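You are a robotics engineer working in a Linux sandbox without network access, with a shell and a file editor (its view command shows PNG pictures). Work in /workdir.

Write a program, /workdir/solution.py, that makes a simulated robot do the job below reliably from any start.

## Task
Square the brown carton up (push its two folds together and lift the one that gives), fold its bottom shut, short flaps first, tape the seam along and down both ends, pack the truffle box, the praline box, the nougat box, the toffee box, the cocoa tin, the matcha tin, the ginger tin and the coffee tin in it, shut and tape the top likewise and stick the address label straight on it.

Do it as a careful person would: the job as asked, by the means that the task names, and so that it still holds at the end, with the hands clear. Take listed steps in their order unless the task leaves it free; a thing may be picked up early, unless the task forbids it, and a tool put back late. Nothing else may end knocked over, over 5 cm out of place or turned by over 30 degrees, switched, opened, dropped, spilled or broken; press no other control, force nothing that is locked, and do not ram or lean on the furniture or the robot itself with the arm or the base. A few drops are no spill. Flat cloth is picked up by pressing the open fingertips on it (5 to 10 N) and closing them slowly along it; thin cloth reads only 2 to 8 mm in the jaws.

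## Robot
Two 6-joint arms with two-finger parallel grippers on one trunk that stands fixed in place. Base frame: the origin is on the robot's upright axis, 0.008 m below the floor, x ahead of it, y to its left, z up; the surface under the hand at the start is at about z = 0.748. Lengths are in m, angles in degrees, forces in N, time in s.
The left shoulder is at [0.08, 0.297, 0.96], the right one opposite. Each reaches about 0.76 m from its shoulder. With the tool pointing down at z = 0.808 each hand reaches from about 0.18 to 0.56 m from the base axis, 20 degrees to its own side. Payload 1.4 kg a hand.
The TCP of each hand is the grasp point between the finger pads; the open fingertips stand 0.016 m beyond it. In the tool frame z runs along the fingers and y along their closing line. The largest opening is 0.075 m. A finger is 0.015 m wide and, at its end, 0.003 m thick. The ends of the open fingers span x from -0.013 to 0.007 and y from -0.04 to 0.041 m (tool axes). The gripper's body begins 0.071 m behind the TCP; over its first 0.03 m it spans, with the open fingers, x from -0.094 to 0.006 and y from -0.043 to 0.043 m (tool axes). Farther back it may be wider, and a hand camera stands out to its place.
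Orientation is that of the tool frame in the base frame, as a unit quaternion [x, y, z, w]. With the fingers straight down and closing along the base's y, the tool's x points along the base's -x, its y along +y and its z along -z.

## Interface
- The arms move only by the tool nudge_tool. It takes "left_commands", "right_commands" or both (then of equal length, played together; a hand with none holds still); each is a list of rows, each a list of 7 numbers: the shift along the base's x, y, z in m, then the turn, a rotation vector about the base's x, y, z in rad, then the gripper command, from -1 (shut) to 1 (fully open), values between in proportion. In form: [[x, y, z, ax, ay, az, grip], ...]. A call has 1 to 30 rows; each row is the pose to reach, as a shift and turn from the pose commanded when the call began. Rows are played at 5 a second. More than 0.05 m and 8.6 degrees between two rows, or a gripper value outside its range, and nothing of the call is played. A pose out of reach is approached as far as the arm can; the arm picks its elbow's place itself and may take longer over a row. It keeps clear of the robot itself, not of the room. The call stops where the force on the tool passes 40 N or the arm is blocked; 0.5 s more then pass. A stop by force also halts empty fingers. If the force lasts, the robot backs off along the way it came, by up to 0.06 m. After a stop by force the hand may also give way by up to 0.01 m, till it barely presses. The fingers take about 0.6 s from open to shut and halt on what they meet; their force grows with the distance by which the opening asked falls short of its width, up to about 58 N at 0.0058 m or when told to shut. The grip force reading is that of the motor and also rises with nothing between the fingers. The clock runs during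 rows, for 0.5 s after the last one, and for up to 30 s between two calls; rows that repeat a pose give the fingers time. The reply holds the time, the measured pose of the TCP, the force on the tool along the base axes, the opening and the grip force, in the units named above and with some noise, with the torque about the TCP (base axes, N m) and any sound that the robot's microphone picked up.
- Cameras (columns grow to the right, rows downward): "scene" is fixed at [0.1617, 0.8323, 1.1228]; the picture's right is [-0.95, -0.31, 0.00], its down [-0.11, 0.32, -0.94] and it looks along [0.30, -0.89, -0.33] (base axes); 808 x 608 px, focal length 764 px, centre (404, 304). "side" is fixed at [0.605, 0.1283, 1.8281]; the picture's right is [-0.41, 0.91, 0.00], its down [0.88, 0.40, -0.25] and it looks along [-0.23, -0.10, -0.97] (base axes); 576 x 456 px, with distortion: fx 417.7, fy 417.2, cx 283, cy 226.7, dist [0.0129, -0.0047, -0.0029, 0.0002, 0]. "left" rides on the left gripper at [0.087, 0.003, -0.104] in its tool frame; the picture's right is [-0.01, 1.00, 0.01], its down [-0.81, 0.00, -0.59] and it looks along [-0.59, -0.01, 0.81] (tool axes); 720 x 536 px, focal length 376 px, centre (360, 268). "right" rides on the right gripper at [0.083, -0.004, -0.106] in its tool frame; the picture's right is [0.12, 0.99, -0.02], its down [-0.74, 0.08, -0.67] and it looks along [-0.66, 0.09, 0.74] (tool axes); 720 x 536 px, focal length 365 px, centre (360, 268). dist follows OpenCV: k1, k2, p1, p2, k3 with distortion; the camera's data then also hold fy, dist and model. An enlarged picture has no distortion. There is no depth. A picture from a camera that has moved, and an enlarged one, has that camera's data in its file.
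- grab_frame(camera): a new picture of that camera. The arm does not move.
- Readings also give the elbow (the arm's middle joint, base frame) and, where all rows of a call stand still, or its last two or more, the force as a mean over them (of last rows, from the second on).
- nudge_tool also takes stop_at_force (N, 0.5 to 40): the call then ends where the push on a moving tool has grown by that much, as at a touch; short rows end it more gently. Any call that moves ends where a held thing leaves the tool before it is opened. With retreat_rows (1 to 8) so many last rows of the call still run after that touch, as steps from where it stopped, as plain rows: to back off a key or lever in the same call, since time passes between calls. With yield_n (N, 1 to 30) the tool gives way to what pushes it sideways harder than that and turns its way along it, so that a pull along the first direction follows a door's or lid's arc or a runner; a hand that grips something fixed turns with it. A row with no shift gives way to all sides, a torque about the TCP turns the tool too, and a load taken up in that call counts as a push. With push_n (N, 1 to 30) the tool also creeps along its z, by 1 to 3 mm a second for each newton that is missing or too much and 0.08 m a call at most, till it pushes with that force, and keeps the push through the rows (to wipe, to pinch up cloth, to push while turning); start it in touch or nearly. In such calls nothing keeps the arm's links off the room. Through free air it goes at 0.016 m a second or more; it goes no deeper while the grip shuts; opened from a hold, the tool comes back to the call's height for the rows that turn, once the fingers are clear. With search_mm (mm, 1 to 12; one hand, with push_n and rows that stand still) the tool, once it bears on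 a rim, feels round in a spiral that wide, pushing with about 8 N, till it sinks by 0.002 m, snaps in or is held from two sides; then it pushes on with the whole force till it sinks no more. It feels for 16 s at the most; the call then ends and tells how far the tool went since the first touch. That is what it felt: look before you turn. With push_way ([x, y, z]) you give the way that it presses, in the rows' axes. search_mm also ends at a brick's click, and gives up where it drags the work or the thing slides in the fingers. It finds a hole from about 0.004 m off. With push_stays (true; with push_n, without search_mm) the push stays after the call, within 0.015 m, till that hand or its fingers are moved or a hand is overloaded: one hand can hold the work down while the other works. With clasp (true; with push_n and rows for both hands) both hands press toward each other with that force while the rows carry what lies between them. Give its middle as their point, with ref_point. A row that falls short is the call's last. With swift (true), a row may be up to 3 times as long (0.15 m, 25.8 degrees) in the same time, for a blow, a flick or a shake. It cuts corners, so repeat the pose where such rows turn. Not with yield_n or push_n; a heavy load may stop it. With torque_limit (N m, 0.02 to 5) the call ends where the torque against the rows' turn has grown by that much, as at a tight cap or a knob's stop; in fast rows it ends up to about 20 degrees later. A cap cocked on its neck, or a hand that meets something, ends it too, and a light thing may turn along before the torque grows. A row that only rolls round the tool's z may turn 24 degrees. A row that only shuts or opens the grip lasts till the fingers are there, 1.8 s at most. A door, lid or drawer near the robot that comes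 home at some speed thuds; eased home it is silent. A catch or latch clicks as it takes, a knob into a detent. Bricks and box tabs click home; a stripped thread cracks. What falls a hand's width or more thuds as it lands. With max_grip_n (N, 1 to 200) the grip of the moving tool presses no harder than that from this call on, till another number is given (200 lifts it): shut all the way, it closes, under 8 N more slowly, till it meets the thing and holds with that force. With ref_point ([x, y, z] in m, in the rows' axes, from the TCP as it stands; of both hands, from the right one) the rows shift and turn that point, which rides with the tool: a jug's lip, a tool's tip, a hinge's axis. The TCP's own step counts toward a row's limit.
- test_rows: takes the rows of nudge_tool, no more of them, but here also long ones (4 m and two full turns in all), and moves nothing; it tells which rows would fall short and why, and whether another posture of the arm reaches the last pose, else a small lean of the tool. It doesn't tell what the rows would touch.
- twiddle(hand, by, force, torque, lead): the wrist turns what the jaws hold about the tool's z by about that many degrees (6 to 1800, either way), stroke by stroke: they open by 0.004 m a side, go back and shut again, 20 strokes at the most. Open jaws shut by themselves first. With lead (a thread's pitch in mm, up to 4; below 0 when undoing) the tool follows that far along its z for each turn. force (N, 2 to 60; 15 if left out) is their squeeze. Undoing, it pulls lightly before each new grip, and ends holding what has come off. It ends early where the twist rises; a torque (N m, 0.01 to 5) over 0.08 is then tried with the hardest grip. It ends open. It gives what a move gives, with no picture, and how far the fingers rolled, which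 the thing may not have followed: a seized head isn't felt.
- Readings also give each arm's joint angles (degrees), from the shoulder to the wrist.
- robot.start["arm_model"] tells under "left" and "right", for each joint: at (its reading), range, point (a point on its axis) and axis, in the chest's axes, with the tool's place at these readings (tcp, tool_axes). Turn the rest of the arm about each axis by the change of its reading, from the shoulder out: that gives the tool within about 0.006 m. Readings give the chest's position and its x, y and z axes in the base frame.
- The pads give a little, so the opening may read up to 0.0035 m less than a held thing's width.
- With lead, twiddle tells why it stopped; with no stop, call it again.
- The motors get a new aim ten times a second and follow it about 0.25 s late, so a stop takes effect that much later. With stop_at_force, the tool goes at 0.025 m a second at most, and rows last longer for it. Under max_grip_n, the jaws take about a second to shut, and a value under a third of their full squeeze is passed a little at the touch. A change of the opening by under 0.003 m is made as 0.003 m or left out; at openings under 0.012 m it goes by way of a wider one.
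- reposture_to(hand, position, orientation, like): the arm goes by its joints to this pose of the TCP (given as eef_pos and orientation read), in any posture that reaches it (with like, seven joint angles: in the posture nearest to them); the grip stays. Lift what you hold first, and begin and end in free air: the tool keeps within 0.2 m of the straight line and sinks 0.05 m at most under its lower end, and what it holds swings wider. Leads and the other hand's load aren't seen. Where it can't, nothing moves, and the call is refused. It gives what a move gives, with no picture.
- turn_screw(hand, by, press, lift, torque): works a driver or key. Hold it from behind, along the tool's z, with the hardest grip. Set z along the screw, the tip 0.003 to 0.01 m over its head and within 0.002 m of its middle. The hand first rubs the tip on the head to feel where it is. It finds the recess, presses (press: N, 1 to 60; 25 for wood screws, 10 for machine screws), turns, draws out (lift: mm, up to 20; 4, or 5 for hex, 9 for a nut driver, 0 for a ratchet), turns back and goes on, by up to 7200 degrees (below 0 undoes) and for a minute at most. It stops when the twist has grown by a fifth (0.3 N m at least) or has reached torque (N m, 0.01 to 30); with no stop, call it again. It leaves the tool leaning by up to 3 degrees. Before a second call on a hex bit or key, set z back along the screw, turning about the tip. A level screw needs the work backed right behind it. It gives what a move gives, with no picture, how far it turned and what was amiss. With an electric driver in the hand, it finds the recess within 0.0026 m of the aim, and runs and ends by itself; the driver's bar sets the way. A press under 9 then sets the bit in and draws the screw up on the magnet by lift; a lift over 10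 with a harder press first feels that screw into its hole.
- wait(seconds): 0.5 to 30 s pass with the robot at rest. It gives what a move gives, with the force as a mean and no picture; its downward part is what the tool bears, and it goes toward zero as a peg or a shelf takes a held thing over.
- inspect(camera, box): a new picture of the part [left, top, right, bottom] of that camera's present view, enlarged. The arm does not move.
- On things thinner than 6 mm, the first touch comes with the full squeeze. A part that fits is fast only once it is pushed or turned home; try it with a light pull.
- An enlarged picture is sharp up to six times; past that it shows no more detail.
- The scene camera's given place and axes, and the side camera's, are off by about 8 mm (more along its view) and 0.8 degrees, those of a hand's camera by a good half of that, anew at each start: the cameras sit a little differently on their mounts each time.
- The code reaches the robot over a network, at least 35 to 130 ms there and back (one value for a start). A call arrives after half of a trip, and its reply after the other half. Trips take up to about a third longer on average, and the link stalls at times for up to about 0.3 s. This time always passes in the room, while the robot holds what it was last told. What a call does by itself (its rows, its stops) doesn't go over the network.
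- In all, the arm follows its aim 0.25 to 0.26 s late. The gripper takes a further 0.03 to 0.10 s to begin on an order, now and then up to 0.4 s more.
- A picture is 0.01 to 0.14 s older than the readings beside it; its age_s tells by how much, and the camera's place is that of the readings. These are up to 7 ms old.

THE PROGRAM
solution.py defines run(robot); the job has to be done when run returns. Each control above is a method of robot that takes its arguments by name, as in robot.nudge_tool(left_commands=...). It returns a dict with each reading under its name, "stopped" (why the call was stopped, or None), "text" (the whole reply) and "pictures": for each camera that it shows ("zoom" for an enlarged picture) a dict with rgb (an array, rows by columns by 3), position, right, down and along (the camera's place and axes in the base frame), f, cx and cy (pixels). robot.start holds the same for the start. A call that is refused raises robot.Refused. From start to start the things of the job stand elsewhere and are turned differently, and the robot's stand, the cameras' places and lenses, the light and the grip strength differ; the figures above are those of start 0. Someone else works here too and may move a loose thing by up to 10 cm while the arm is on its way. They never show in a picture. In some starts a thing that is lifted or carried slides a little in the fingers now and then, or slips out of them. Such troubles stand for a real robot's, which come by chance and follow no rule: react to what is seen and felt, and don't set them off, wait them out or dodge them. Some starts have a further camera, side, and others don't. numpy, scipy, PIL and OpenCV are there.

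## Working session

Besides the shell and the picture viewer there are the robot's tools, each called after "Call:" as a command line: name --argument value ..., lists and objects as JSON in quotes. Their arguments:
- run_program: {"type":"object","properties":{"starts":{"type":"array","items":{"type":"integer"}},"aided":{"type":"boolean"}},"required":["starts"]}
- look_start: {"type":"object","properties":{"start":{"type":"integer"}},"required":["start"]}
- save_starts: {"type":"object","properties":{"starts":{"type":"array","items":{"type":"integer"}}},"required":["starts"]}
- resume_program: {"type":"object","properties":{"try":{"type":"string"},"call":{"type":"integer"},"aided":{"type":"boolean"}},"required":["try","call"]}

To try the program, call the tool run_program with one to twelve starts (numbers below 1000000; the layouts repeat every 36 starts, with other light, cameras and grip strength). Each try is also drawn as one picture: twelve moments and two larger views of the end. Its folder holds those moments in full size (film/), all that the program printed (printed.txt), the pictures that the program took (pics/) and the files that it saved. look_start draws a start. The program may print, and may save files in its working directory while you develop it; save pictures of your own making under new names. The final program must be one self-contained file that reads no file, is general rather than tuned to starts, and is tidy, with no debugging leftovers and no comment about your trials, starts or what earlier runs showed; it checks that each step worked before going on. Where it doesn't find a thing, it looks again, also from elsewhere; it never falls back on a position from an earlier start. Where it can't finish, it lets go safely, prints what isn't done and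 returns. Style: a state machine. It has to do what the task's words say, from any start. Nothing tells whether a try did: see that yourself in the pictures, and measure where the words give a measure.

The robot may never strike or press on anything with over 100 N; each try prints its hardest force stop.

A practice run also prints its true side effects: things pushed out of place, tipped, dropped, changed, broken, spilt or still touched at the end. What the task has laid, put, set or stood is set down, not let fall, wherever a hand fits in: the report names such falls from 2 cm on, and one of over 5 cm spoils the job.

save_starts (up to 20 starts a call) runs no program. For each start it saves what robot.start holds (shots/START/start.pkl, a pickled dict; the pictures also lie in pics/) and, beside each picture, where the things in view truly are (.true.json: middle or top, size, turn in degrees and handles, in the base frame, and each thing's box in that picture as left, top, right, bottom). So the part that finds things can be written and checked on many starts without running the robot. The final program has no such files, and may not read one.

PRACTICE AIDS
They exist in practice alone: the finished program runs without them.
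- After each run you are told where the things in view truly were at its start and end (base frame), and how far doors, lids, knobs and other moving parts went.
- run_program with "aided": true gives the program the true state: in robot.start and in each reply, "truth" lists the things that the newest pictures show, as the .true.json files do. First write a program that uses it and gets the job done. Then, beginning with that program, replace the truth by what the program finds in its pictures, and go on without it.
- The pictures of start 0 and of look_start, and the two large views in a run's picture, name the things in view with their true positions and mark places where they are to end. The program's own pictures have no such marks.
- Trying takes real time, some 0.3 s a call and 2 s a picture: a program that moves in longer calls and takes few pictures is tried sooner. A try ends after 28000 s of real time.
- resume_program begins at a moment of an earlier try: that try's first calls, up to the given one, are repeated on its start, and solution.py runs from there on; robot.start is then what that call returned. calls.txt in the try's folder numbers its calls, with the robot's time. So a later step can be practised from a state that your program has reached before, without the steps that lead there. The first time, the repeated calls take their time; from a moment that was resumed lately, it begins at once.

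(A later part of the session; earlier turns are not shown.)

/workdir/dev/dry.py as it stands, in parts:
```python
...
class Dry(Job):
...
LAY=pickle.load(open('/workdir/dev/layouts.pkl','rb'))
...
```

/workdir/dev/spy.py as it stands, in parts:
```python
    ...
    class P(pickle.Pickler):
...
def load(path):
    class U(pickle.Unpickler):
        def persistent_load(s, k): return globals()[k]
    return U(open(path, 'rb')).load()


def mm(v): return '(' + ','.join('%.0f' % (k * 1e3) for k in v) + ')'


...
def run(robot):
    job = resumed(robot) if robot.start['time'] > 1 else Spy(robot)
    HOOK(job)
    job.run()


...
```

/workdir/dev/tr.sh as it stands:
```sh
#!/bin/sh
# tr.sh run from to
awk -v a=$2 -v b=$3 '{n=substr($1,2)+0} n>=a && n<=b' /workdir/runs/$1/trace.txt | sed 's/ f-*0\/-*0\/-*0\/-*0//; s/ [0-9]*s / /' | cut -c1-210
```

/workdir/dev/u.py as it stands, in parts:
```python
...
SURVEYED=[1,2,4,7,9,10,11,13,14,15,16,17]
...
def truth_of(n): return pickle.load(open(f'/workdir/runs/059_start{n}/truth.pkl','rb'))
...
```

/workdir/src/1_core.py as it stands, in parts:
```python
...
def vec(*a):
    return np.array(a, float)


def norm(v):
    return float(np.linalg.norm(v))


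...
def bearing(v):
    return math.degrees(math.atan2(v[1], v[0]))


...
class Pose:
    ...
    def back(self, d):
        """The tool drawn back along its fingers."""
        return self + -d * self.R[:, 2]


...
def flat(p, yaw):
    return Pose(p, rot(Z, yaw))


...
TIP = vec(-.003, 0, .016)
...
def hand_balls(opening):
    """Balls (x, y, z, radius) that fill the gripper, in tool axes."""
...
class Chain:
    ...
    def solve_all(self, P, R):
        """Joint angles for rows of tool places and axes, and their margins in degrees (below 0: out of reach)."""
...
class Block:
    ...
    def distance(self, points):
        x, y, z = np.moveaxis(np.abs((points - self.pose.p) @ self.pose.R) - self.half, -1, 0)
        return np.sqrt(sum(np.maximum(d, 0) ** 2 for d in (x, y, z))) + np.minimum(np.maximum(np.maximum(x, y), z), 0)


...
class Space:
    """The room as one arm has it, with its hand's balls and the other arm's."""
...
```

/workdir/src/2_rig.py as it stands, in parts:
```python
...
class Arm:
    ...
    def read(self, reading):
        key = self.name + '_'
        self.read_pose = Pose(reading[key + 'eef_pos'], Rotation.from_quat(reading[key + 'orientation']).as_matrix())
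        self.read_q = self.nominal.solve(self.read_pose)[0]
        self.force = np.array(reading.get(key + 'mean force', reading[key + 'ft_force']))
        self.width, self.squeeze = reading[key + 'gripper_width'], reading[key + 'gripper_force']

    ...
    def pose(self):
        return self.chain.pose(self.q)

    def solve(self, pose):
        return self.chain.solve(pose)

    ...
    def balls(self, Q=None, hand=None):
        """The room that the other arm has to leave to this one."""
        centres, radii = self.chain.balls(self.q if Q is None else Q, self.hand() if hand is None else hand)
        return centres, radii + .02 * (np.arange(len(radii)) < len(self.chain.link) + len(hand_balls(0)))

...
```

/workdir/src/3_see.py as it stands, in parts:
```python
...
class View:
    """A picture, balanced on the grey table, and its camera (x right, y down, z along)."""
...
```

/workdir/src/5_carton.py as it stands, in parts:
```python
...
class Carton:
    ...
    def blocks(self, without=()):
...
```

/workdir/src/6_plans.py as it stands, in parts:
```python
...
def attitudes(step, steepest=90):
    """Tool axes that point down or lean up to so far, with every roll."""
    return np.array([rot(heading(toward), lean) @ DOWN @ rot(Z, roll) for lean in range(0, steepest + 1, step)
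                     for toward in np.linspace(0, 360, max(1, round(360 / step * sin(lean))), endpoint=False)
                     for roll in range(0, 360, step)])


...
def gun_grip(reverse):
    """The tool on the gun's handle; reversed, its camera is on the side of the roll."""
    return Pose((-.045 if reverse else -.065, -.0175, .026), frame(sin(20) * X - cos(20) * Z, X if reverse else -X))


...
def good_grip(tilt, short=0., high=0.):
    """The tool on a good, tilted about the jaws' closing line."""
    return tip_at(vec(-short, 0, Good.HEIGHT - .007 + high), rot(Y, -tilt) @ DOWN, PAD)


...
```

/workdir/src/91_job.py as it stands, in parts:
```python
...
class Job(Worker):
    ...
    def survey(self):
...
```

Call:
run_program --starts '[0,1,4]' --aided true

```text
start 0: the program ran to its end; ended at 112 s after 83 calls; force stops 0; side effects: none; picture: runs/061_start0/film.png
truly, at the start (base frame, m): brown carton middle [0.387, 0.045, 0.749], turned -89.0 degrees; truffle box middle [0.423, 0.257, 0.766], turned -152.0 degrees; brown carton inside top [0.343, 0.044, 0.831], turned -89.0 degrees; praline box middle [0.328, 0.382, 0.766], turned 79.0 degrees; nougat box middle [0.602, 0.26, 0.766], turned 83.0 degrees; toffee box middle [0.51, 0.197, 0.766], turned -107.0 degrees; cocoa tin middle [0.322, 0.272, 0.766], turned 84.0 degrees; matcha tin middle [0.476, 0.336, 0.766], turned -6.0 degrees; ginger tin middle [0.392, 0.38, 0.766], turned 173.0 degrees; coffee tin middle [0.311, 0.206, 0.766], turned 79.0 degrees; address label middle [0.366, -0.559, 0.823], turned -68.0 degrees; brown carton back bottom flap middle [0.3, -0.117, 0.759], turned to 0.0 degrees (shut 90.0, open 0.0); brown carton front bottom flap middle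 [0.296, 0.043, 0.749], turned to 0.0 degrees (shut 90.0, open 0.0); brown carton left bottom flap middle [0.299, 0.078, 0.756], turned to 0.0 degrees (shut 90.0, open 0.0); brown carton back wall middle [0.391, -0.115, 0.759], turned to 178.0 degrees (shut 90.0, open 0.0); brown carton left wall middle [0.387, 0.08, 0.756], turned to 2.0 degrees (shut 90.0, open 0.0)
truly, at the end (base frame, m): brown carton middle [0.387, 0.045, 0.749], turned -89.0 degrees; truffle box middle [0.423, 0.257, 0.766], turned -152.0 degrees; brown carton inside top [0.343, 0.044, 0.831], turned -89.0 degrees; praline box middle [0.328, 0.382, 0.766], turned 79.0 degrees; nougat box middle [0.602, 0.26, 0.766], turned 83.0 degrees; toffee box middle [0.357, 0.47, 0.766], turned -180.0 degrees; cocoa tin middle [0.322, 0.272, 0.766], turned 84.0 degrees; matcha tin middle [0.476, 0.336, 0.766], turned -6.0 degrees; ginger tin middle [0.392, 0.38, 0.766], turned 173.0 degrees; coffee tin middle [0.311, 0.206, 0.766], turned 79.0 degrees; address label middle [0.366, -0.559, 0.823], turned -68.0 degrees; brown carton left bottom flap middle [0.299, 0.078, 0.756], turned to 0.0 degrees (shut 90.0, open 0.0); brown carton back bottom flap middle [0.3, -0.117, 0.759], turned to 0.0 degrees (shut 90.0, open 0.0); brown carton left wall middle [0.387, 0.08, 0.756], turned to 2.0 degrees (shut 90.0, open 0.0); brown carton right wall middle [0.392, -0.15, 0.752], turned to 2.0 degrees (shut 90.0, open 0.0); brown carton back wall middle [0.391, -0.115, 0.759], turned to 178.0 degrees (shut 90.0, open 0.0)
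truly, parts that move: brown carton back bottom flap turns from 90 (shut) to 0 (open) degrees: 0 at the start, 0 to 0 on the way, 0 at the end; brown carton front bottom flap turns from 90 (shut) to 0 (open) degrees: 0 at the start, 0 to 0 on the way, 0 at the end; brown carton left bottom flap turns from 90 (shut) to 0 (open) degrees: 0 at the start, 0 to 0 on the way, 0 at the end; brown carton back wall turns from 90 (shut) to 0 (open) degrees: 178 at the start, 178 to 178 on the way, 178 at the end; brown carton left wall turns from 90 (shut) to 0 (open) degrees: 2 at the start, 2 to 2 on the way, 2 at the end; brown carton back top flap turns from 90 (shut) to 0 (open) degrees: 0 at the start, 0 to 0 on the way, 0 at the end; brown carton right wall turns from 90 (shut) to 0 (open) degrees: 2 at the start, 2 to 2 on the way, 2 at the end; brown carton right bottom flap turns from 90 (shut) to 0 (open) degrees: -0 at the start, -0 to -0 on the way, -0 at the end
gauge (-2,-2,-1) -0.0
= survey -> prepare #43 40s cpu13
  places ['(430,-130)-47', '(415,50)-120', '(445,-85)-50']
prepare: the hand cannot get at the tape gun
  #67 see 0.89 (386,-37,6) y-89 LY c2 f0/-0/0/-1 | T(387,-37,6) y-89 t0 c2 f-0/0/0/0
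= prepare -> prepare #67 94s cpu19
  places ['(430,-130)-47', '(415,50)-120', '(445,-85)-50']
prepare: the hand cannot get at the tape gun
  #75 see 0.89 (387,-38,6) y-89 LY c2 f0/-1/0/-1 | T(387,-37,6) y-89 t0 c2 f-0/0/0/0
= prepare -> prepare #75 103s cpu21
  places ['(430,-130)-47', '(415,50)-120', '(445,-85)-50']
prepare: the hand cannot get at the tape gun
  #83 see 0.87 (387,-37,6) y-89 LY c2 f0/-1/0/-1 | T(387,-37,6) y-89 t0 c2 f-0/0/0/0
= prepare -> prepare #83 112s cpu23
Not done: squaring the carton, folding its bottom, taping its bottom, packing the goods, folding its top, taping its top, putting the tape gun back, sticking the label on

start 1: the program ran to its end; ended at 209 s after 163 calls; force stops 0; side effects: none; picture: runs/061_start1/film.png
truly, at the start (base frame, m): brown carton middle [0.449, 0.033, 0.741], turned -77.0 degrees; truffle box middle [0.644, 0.073, 0.757], turned 122.0 degrees; brown carton inside top [0.406, 0.023, 0.823], turned -77.0 degrees; praline box middle [0.416, 0.324, 0.757], turned 47.0 degrees; nougat box middle [0.547, 0.418, 0.757], turned -84.0 degrees; toffee box middle [0.671, 0.206, 0.757], turned -5.0 degrees; cocoa tin middle [0.755, 0.239, 0.758], turned -164.0 degrees; matcha tin middle [0.541, 0.311, 0.758], turned -94.0 degrees; ginger tin middle [0.357, 0.407, 0.758], turned -153.0 degrees; coffee tin middle [0.512, 0.193, 0.758], turned 143.0 degrees; address label middle [0.443, -0.511, 0.814], turned -115.0 degrees; label feeder middle [0.473, -0.525, 0.777], turned -115.0 degrees; red tape gun middle [0.495, -0.345, 0.768], turned -4.0 degrees; brown carton right bottom flap middle [0.407, -0.177, 0.744], turned to -0.0 degrees (shut 90.0, open 0.0); brown carton back bottom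 flap middle [0.395, -0.143, 0.751], turned to 0.0 degrees (shut 90.0, open 0.0); brown carton left wall middle [0.442, 0.067, 0.748], turned to 2.0 degrees (shut 90.0, open 0.0)
truly, at the end (base frame, m): brown carton middle [0.451, 0.041, 0.741], turned -77.0 degrees; truffle box middle [0.644, 0.073, 0.757], turned 122.0 degrees; brown carton inside top [0.407, 0.031, 0.823], turned -77.0 degrees; praline box middle [0.416, 0.324, 0.757], turned 47.0 degrees; nougat box middle [0.547, 0.418, 0.757], turned -84.0 degrees; toffee box middle [0.671, 0.206, 0.757], turned -5.0 degrees; cocoa tin middle [0.755, 0.239, 0.758], turned -164.0 degrees; matcha tin middle [0.541, 0.311, 0.758], turned -94.0 degrees; ginger tin middle [0.357, 0.407, 0.758], turned -153.0 degrees; coffee tin middle [0.366, 0.495, 0.758], turned 144.0 degrees; address label middle [0.443, -0.511, 0.814], turned -115.0 degrees; brown carton left bottom flap middle [0.357, 0.055, 0.748], turned to 0.1 degrees (shut 90.0, open 0.0); brown carton left wall middle [0.443, 0.075, 0.748], turned to 2.0 degrees (shut 90.0, open 0.0); brown carton back bottom flap middle [0.398, -0.136, 0.75], turned to 0.3 degrees (shut 90.0, open 0.0); brown carton front bottom flap middle [0.362, 0.02, 0.741], turned to 0.1 degrees (shut 90.0, open 0.0); brown carton left top flap middle [0.528, 0.095, 0.748], turned to 0.1 degrees (shut 90.0, open 0.0)
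truly, parts that move: brown carton right bottom flap turns from 90 (shut) to 0 (open) degrees: -0 at the start, -0.1 to -0 on the way, -0 at the end; brown carton back bottom flap turns from 90 (shut) to 0 (open) degrees: 0 at the start, 0 to 0.3 on the way, 0.3 at the end; brown carton left wall turns from 90 (shut) to 0 (open) degrees: 2 at the start, 2 to 8.5 on the way, 2 at the end; brown carton front bottom flap turns from 90 (shut) to 0 (open) degrees: 0 at the start, 0 to 0.1 on the way, 0.1 at the end; brown carton back wall turns from 90 (shut) to 0 (open) degrees: 178 at the start, 171.5 to 178 on the way, 178 at the end; brown carton left bottom flap turns from 90 (shut) to 0 (open) degrees: 0 at the start, 0 to 0.1 on the way, 0.1 at the end; brown carton left top flap turns from 90 (shut) to 0 (open) degrees: 0 at the start, 0 to 0.1 on the way, 0.1 at the end; brown carton front top flap turns from 90 (shut) to 0 (open) degrees: 0 at the start, 0 to 0 on the way, 0 at the end
gauge (0,2,3) -0.1
= survey -> prepare #43 36s cpu12
  places ['(445,-130)-47', '(430,50)-120', '(475,-130)-47']
  #63 tape gun off (4,-1) -0
= prepare -> square #77 103s cpu18
  #81 see 0.92 (466,-43,7) y-77 LY c2 f-0/2/-2/0 | T(467,-43,7) y-77 t0 c2 f-0/0/0/0
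square: the folds did not give
  #106 see 0.90 (468,-42,7) y-77 LY c2 f-0/3/-2/0 | T(469,-42,7) y-77 t0 c2 f-0/0/0/0
= square -> square #106 140s cpu19
  #110 see 0.92 (469,-40,7) y-77 LY c2 f-0/3/-2/1 | T(469,-42,7) y-77 t0 c2 f-0/0/0/0
square: the folds did not give
  #135 see 0.89 (467,-37,7) y-77 LY c2 f-0/3/-2/1 | T(469,-37,7) y-77 t0 c2 f0/0/0/0
= square -> square #135 175s cpu20
  #139 see 0.90 (468,-36,7) y-77 LY c2 f-0/3/-3/1 | T(469,-37,7) y-77 t0 c2 f0/0/0/0
square: the folds did not give
  #163 see 0.90 (468,-35,7) y-77 LY c2 f-0/3/-2/1 | T(470,-35,7) y-77 t0 c2 f-0/0/0/0
= square -> square #163 208s cpu21
Not done: squaring the carton, folding its bottom, taping its bottom, packing the goods, folding its top, taping its top, putting the tape gun back, sticking the label on

start 4: the program ran to its end; ended at 179 s after 134 calls; force stops 0; side effects: none; picture: runs/061_start4/film.png
truly, at the start (base frame, m): brown carton middle [0.301, 0.094, 0.746], turned -84.0 degrees; truffle box middle [0.481, 0.352, 0.762], turned -178.0 degrees; brown carton inside top [0.256, 0.089, 0.828], turned -84.0 degrees; praline box middle [0.505, 0.199, 0.762], turned -62.0 degrees; nougat box middle [0.338, 0.275, 0.762], turned -19.0 degrees; toffee box middle [0.587, 0.025, 0.762], turned 1.0 degrees; cocoa tin middle [0.219, 0.486, 0.763], turned -165.0 degrees; matcha tin middle [0.244, 0.326, 0.763], turned 145.0 degrees; ginger tin middle [0.319, 0.452, 0.763], turned -37.0 degrees; coffee tin middle [0.584, 0.222, 0.763], turned 26.0 degrees; address label middle [0.561, -0.49, 0.819], turned -95.0 degrees; brown carton back wall middle [0.318, -0.065, 0.756], turned to 178.0 degrees (shut 90.0, open 0.0); brown carton back bottom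 flap middle [0.227, -0.075, 0.756], turned to 0.0 degrees (shut 90.0, open 0.0); brown carton right wall middle [0.322, -0.1, 0.749], turned to 2.0 degrees (shut 90.0, open 0.0); brown carton right bottom flap middle [0.235, -0.109, 0.749], turned to -0.0 degrees (shut 90.0, open 0.0); brown carton front bottom flap middle [0.21, 0.084, 0.746], turned to 0.0 degrees (shut 90.0, open 0.0)
truly, at the end (base frame, m): brown carton middle [0.303, 0.096, 0.746], turned -84.0 degrees; truffle box middle [0.481, 0.352, 0.762], turned -178.0 degrees; brown carton inside top [0.259, 0.091, 0.828], turned -84.0 degrees; praline box middle [0.402, 0.425, 0.762], turned -90.0 degrees; nougat box middle [0.418, 0.309, 0.762], turned -25.0 degrees; toffee box middle [0.587, 0.025, 0.762], turned 1.0 degrees; cocoa tin middle [0.219, 0.486, 0.763], turned -165.0 degrees; matcha tin middle [0.244, 0.326, 0.763], turned 145.0 degrees; ginger tin middle [0.319, 0.452, 0.763], turned -37.0 degrees; coffee tin middle [0.584, 0.222, 0.763], turned 26.0 degrees; address label middle [0.561, -0.49, 0.819], turned -95.0 degrees; brown carton back wall middle [0.321, -0.063, 0.756], turned to 178.0 degrees (shut 90.0, open 0.0); brown carton right wall middle [0.325, -0.098, 0.749], turned to 2.0 degrees (shut 90.0, open 0.0); brown carton left wall middle [0.299, 0.131, 0.753], turned to 2.0 degrees (shut 90.0, open 0.0); brown carton right bottom flap middle [0.238, -0.108, 0.749], turned to -0.0 degrees (shut 90.0, open 0.0); brown carton back bottom flap middle [0.23, -0.073, 0.756], turned to 0.1 degrees (shut 90.0, open 0.0)
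truly, parts that move: brown carton back wall turns from 90 (shut) to 0 (open) degrees: 178 at the start, 169 to 178 on the way, 178 at the end; brown carton back bottom flap turns from 90 (shut) to 0 (open) degrees: 0 at the start, 0 to 0.1 on the way, 0.1 at the end; brown carton right wall turns from 90 (shut) to 0 (open) degrees: 2 at the start, 2 to 11 on the way, 2 at the end; brown carton right bottom flap turns from 90 (shut) to 0 (open) degrees: -0 at the start, -0 to -0 on the way, -0 at the end; brown carton front bottom flap turns from 90 (shut) to 0 (open) degrees: 0 at the start, 0 to 0 on the way, 0 at the end; brown carton right top flap turns from 90 (shut) to 0 (open) degrees: -0 at the start, -0 to -0 on the way, -0 at the end; brown carton back top flap turns from 90 (shut) to 0 (open) degrees: 0 at the start, 0 to 0 on the way, 0 at the end; brown carton left top flap turns from 90 (shut) to 0 (open) degrees: 0 at the start, 0 to 0 on the way, 0 at the end
gauge (4,-1,2) 0.5
= survey -> prepare #43 36s cpu12
  places ['(430,-115)-47', '(415,50)-120', '(460,-100)-47']
prepare: the nougat box was not where it had been
  #58 see 0.58 (312,13,9) y-84 LY c3 f0/-2/-1/-0 | T(313,14,7) y-83 t0 c2 f-0/0/0/0
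= prepare -> prepare #58 70s cpu18
  places ['(430,-115)-47', '(415,50)-120', '(460,-100)-47']
  !! 82 take_gun.take stopped in row 6 (right hand): the held thing left the tool; the commanded pose is now the measured one ['stopped in row 6 (right hand): the held thing left the tool; the commanded pose is now the']
prepare: the tape gun slipped from the jaws
  #90 see 0.60 (310,13,7) y-84 LY c2 f0/-2/-1/-2 | T(313,14,7) y-83 t0 c2 f-0/0/0/0
= prepare -> prepare #90 116s cpu23
  places ['(430,-115)-47', '(415,50)-120', '(460,-100)-47']
= prepare -> square #107 144s cpu27
  #111 see 0.57 (310,13,7) y-84 LY c2 f0/-3/-1/-2 | T(313,14,7) y-83 t0 c2 f-0/0/0/0
square: the folds did not give
  #134 see 0.61 (312,15,7) y-83 LY c2 f0/-3/-1/-3 | T(316,16,7) y-83 t0 c2 f-0/0/0/0
= square -> square #134 179s cpu28
Not done: squaring the carton, folding its bottom, taping its bottom, packing the goods, folding its top, taping its top, putting the tape gun back, sticking the label on
```

```bash
cd /workdir; dev/tr.sh 061_start1 88 98; dev/tr.sh 061_start1 123 127; echo; dev/tr.sh 061_start4 76 82;  dev/tr.sh 061_start4 121 126
```

```text
#89 square.open_up l(416,168,-4) e(-4,6,-0) F(-1,1,6) w1 r(508,-251,-2) e(-6,-1,2) F(-4,-0,6) w0 | T(467,-43,7) y-77 t0 c2
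#90 square.open_up l(416,165,-2) e(-4,2,1) F(-1,1,0) w1 r(512,-251,-0) e(-1,-1,-1) F(1,-0,0) w0 | T(467,-43,7) y-77 t0 c2
#91 open_up.settle l(418,164,-4) e(-2,1,-0) F(-4,1,2) w1 r(514,-250,-1) e(1,0,-2) F(1,1,1) w0 | T(467,-43,7) y-77 t0 c2
#92 open_up.settle l(418,163,-4) e(-2,1,-0) F(0,2,2) w1 r(514,-250,-1) e(1,-0,-2) F(1,0,0) w0 | T(467,-43,7) y-77 t0 c2
#93 open_up.settle l(420,163,-3) e(0,-0,-0) F(0,2,1) w1 r(511,-250,-1) e(-2,0,-2) F(-0,0,-1) w0 | T(467,-43,7) y-77 t0 c2
#94 square.open_up l(427,147,-2) e(3,6,1) F(-3,4,3) w0 r(508,-239,-1) e(0,-11,-2) F(2,-3,2) w0 | T(468,-46,7) y-77 t0 c2
#95 square.open_up l(427,146,-2) e(4,-1,2) F(-3,6,0) w0 r(508,-237,-1) e(-2,-3,-1) F(7,-6,0) w0 | T(468,-46,7) y-77 t0 c2
#96 square.open_up l(428,142,-0) e(5,-6,3) F(-4,16,2) w0 r(505,-233,15) e(-5,-0,-3) F(4,-17,-0) w0 | T(468,-46,14) y-78 t2 c2
#97 square.open_up l(428,151,-2) e(5,2,1) F(-0,5,2) w0 r(509,-219,102) e(9,-28,0) F(2,-7,1) w0 | T(469,-34,58) y-77 t15 c2
#98 square.open_up l(426,159,12) e(7,-4,-4) F(1,-1,-1) w1 r(508,-250,19) e(-6,-0,-1) F(2,-0,-1) w0 | T(469,-36,43) y-77 t0 c2
#123 square.open_up l(425,151,-4) e(-1,7,-0) F(-3,2,3) w0 r(512,-235,-1) e(1,-9,-2) F(1,-1,1) w0 | T(469,-42,7) y-77 t0 c2
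#124 square.open_up l(425,149,-3) e(1,-0,1) F(0,5,0) w0 r(511,-232,-1) e(-1,-1,-2) F(3,-6,-1) w0 | T(469,-41,7) y-77 t0 c2
#125 square.open_up l(425,145,-2) e(1,-5,2) F(-6,19,1) w0 r(510,-225,13) e(-3,5,-4) F(3,-20,1) w0 | T(469,-41,14) y-77 t0 c7
#126 square.open_up l(424,153,-4) e(0,1,0) F(1,4,2) w0 r(511,-214,99) e(8,-26,-3) F(1,-7,1) w0 | T(469,-30,56) y-77 t12 c8
#127 square.open_up l(418,163,11) e(-3,-2,-5) F(1,-1,-1) w0 r(510,-244,12) e(-6,3,-9) F(1,0,-2) w0 | T(469,-37,7) y-77 t0 c2

#76 take.settle r(458,-357,69) e(-2,-2,-2) F(-6,2,-1) w45 | T(313,14,7) y-83 t0 c2
#77 take.settle r(459,-356,70) e(-1,-0,-1) F(-1,1,1) w45 | T(313,14,7) y-83 t0 c2
#79 take_gun.take r(462,-357,13) e(0,-1,3) F(-2,0,2) w45 | T(313,14,7) y-83 t0 c2
#80 take.settle r(463,-356,10) e(1,-0,-1) F(3,-0,0) w45 | T(313,14,7) y-83 t0 c2
#81 take.jaws r(462,-356,10) e(1,-1,-1) F(-0,-0,1) w22 | T(313,14,7) y-83 t0 c2
#82 take_gun.take r(477,-355,79) e(-0,-0,-0) F(1,-0,-1) w0 | T(313,14,7) y-83 t0 c2 !! stopped in row 6 (right hand): the held thing left the tool; the commanded pose is now the measured one ['stopped in row 6 
#121 open_up.settle l(307,225,-0) e(0,-0,0) F(-0,1,1) w0 | T(313,14,7) y-83 t0 c2
#122 square.open_up l(308,210,-1) e(-1,7,-0) F(-0,4,4) w0 r(350,-183,-1) e(-1,-9,-1) F(0,-2,-1) w0 | T(313,13,7) y-83 t0 c2
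#123 square.open_up l(309,210,-0) e(1,0,0) F(-1,6,0) w0 r(349,-181,-0) e(-3,-1,-0) F(1,-6,1) w0 | T(314,14,7) y-83 t0 c2
#124 square.open_up l(309,207,0) e(1,-2,1) F(-3,17,0) w0 r(348,-177,15) e(-4,1,-1) F(1,-17,-1) w0 | T(313,14,14) y-83 t0 c7
#125 square.open_up l(309,216,-1) e(1,5,-1) F(-2,4,3) w0 r(344,-160,99) e(-3,-25,-2) F(1,-9,0) w0 | T(312,27,56) y-84 t11 c11
#126 square.open_up l(305,224,17) e(-1,-1,-2) F(-1,0,-1) w0 r(351,-195,18) e(-3,0,-2) F(-1,1,-2) w0 | T(316,16,7) y-83 t0 c2
```

```bash
cd /workdir/dev; cat >> u.py <<'E'
exec(compile(open('/workdir/dev/spy.py').read(),'/workdir/dev/spy.py','exec'))
def state(run,n=None):
    d='/workdir/runs/%s_start%s/'%tuple(run.split('_')); n=n or int(open(d+'index.txt').read().split('\n')[-2].split()[0]); return load(d+'s%d.pkl'%n)
def view(run,name):
    d,T=load('/workdir/runs/%s_start%s/v/%s.pkl'%(*run.split('_'),name)); v=View.__new__(View); v.__dict__.update(d); v.rgb=cv2.imdecode(d['rgb'],1); v.truth=T; return v
def why(arm,pose,blocks,opening=.045,hand=None):
    q,m=arm.solve(pose); S=Space(arm.chain,hand_balls(opening) if hand is None else hand,blocks); c,r=arm.chain.balls(q,S.hand); r=r+S.slack
    g=sorted(((b.distance(c[0,3:])-r[3:]).min(),i,int((b.distance(c[0,3:])-r[3:]).argmin())+3-len(arm.chain.link)) for i,b in enumerate(S.blocks))[:2]
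    return 'm%.0f q%s '%(m,np.degrees(q).round().astype(int))+' '.join('gap%.0f blk%s ball%d'%(a*1e3,mm(S.blocks[i].pose.p),k) for a,i,k in g)
E
./q <<'E'
from u import *
j=state('061_0'); print(j.gun.pose.p,j.gun.pose.yaw)
for z in (0,.06): print(why(j.right,j.gun.pose@gun_grip(False)+Z*z,j.blocks(j.gun)))
for n in range(18):
    T={}
    for f in glob.glob(f'/workdir/shots/{n}/pics/*.true.json')+glob.glob(f'/workdir/shots/{n+36}/pics/*.true.json'):
        d=json.load(open(f)); T.update({t['name']:t for t in (d if isinstance(d,list) else d['things'])})
    if n in SURVEYED: T.update(truth_of(n))
    g=T.get('red tape gun'); r=sorted((round(norm(vec(*t['centre'][:2])-(.06,.3)),2),k[-3:]) for k,t in T.items() if k.endswith(('tin','box')))
    print(n,g and (g['centre'][:2],g['yaw'],why(j.right,flat((*g['centre'][:2],g['foot_top_z'][0]),g['yaw'])@gun_grip(False),[]).split(' ball')[0]),r[-2:])
E
```

```text
[ 0.367 -0.362  0.748] -11.031650973868558
m25 q[-17   8 150   3  88  -5] gap-9 blk(20,0,620) ball34 gap9 blk(569,-104,647) ball2
m31 q[-17  -5 144  21  88  -5] gap-2 blk(20,0,620) ball34 gap31 blk(60,-300,940) ball34
0 None [(0.46, 'box'), (0.54, 'box')]
1 ([0.495, -0.345], -4.0, 'm56 q[ -9  30 119  11  88  -5] gap98 blk(60,-300,940)') [(0.63, 'box'), (0.7, 'tin')]
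2 ([0.484, -0.255], -35.0, 'm57 q[ 12  32 118  16 105  46] gap97 blk(60,-300,940)') [(0.64, 'box'), (0.71, 'tin')]
3 None [(0.5, 'box'), (0.57, 'box')]
4 ([0.487, -0.306], 39.0, 'm65 q[-11  34 110  23  75 -48] gap96 blk(60,-300,940)') [(0.53, 'tin'), (0.59, 'box')]
5 None [(0.57, 'tin'), (0.63, 'box')]
6 None [(0.67, 'box'), (0.67, 'tin')]
7 ([0.433, -0.361], -17.0, 'm40 q[-11  20 135   5  92   6] gap60 blk(20,0,620)') [(0.6, 'tin'), (0.63, 'box')]
8 None [(0.51, 'box'), (0.58, 'box')]
9 ([0.327, -0.419], -21.0, 'm21 q[-31   4 154   3  87  -9] gap-43 blk(20,0,620)') [(0.56, 'tin'), (0.63, 'tin')]
10 ([0.449, -0.299], -29.0, 'm45 q[  4  21 130  11 101  32] gap89 blk(20,0,620)') [(0.63, 'box'), (0.66, 'tin')]
11 ([0.611, -0.303], 5.0, 'm60 q[-4 50 82 28 87 -8] gap97 blk(60,-300,940)') [(0.64, 'box'), (0.69, 'tin')]
12 ([0.478, -0.292], -8.0, 'm50 q[  0  26 125   9  93   8] gap99 blk(60,-300,940)') [(0.48, 'box'), (0.6, 'box')]
13 ([0.554, -0.321], 22.0, 'm64 q[ -9  43  96  24  80 -30] gap95 blk(60,-300,940)') [(0.66, 'tin'), (0.71, 'box')]
14 ([0.483, -0.387], -18.0, 'm53 q[-13  30 122   8  92   4] gap97 blk(60,-300,940)') [(0.59, 'box'), (0.61, 'tin')]
15 ([0.588, -0.317], 36.0, 'm52 q[-10  53  77  36  76 -44] gap96 blk(60,-300,940)') [(0.69, 'box'), (0.72, 'tin')]
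16 ([0.488, -0.22], 3.0, 'm54 q[  9  31 121   8  92   6] gap97 blk(60,-300,940)') [(0.58, 'tin'), (0.6, 'box')]
17 ([0.591, -0.159], 20.0, 'm59 q[12 49 83 29 87 -8] gap94 blk(60,-300,940)') [(0.56, 'tin'), (0.61, 'tin')]
```

```bash
cd /workdir/dev; ./q <<'E'
from dry import *
j=Dry(15,LAY[15]); j.survey(); g=[g for g in j.goods if 'matcha' in g.name][0]
print(g.pose.p, norm((g.pose.p-j.left.chain.base)[:2]), j.table.z, j.card.pose.p, j.card.pose.yaw)
yaw=bearing(g.pose.p-j.left.chain.base)
for tilt in (48,53,57,62):
  for short in (0,.015):
    p=flat(g.pose.p,yaw)@good_grip(tilt,short)
    print(tilt,short,why(j.left,p,j.blocks(g),.066),'|',why(j.left,p.back(.02)+Z*.035,j.blocks(g),.066)[:5])
# max reach of fingertip with any attitude
for z in (.01,.025):
  best=[]
  for R in attitudes(10):
    r=np.arange(.66,.80,.004); P=j.left.chain.base*(1,1,0)+np.outer(r,X)+Z*(j.table.z+z)-R@TIP
    Q,m=j.left.chain.solve_all(P,np.tile(R,(len(r),1,1))); hb=hand_balls(0); low=((hb[:,:3]@R.T)[:,2]-hb[:,3])[8:].min()+P[0,2]-j.table.z
    if low>.004 and (m>1).any(): best.append((r[m>1].max(),round(np.degrees(np.arccos(-R[2,2]))),R[:,0].round(1).tolist()))
  print(z,sorted(best)[-3:])
E
```

```text
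[0.78  0.202 0.733] 0.7261527824708921 0.7333540159074442 [ 0.815 -0.122  0.733] 9.06857180975558
48 0 m-34 q[ 8 90 14 28 90  0] gap5 blk(515,153,741) ball34 gap10 blk(518,118,735) ball34 | m-21 
48 0.015 m-19 q[ 8 90 14 28 90  0] gap5 blk(515,153,741) ball34 gap10 blk(518,118,735) ball34 | m-7 q
53 0 m-18 q[ 8 92 14 22 90  0] gap-5 blk(515,153,741) ball34 gap-0 blk(739,-57,633) ball34 | m-3 q
53 0.015 m-3 q[ 8 92 14 21 90  0] gap-5 blk(515,153,741) ball34 gap-1 blk(739,-57,633) ball34 | m12 q
57 0 m-6 q[ 8 93 14 16 90  0] gap-11 blk(739,-57,633) ball34 gap-3 blk(515,153,741) ball34 | m11 q
57 0.015 m9 q[ 8 83 35  5 90  0] gap-12 blk(739,-57,633) ball34 gap-10 blk(515,153,741) ball34 | m26 q
62 0 m6 q[ 8 86 32  0 90  0] gap-25 blk(739,-57,633) ball34 gap4 blk(515,153,741) ball34 | m26 q
62 0.015 m21 q[ 8 79 47 -8 90  0] gap-25 blk(739,-57,633) ball34 gap-10 blk(515,153,741) ball34 | m41 q
0.01 [(np.float64(0.7520000000000001), 60, [0.3, 1.0, 0.1]), (np.float64(0.7520000000000001), 60, [0.4, -0.9, 0.1]), (np.float64(0.7560000000000001), 60, [0.2, -1.0, 0.2])]
0.025 [(np.float64(0.7640000000000001), 70, [0.2, 1.0, -0.1]), (np.float64(0.7680000000000001), 70, [0.3, -1.0, 0.1]), (np.float64(0.7680000000000001), 70, [0.3, 1.0, 0.1])]
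```

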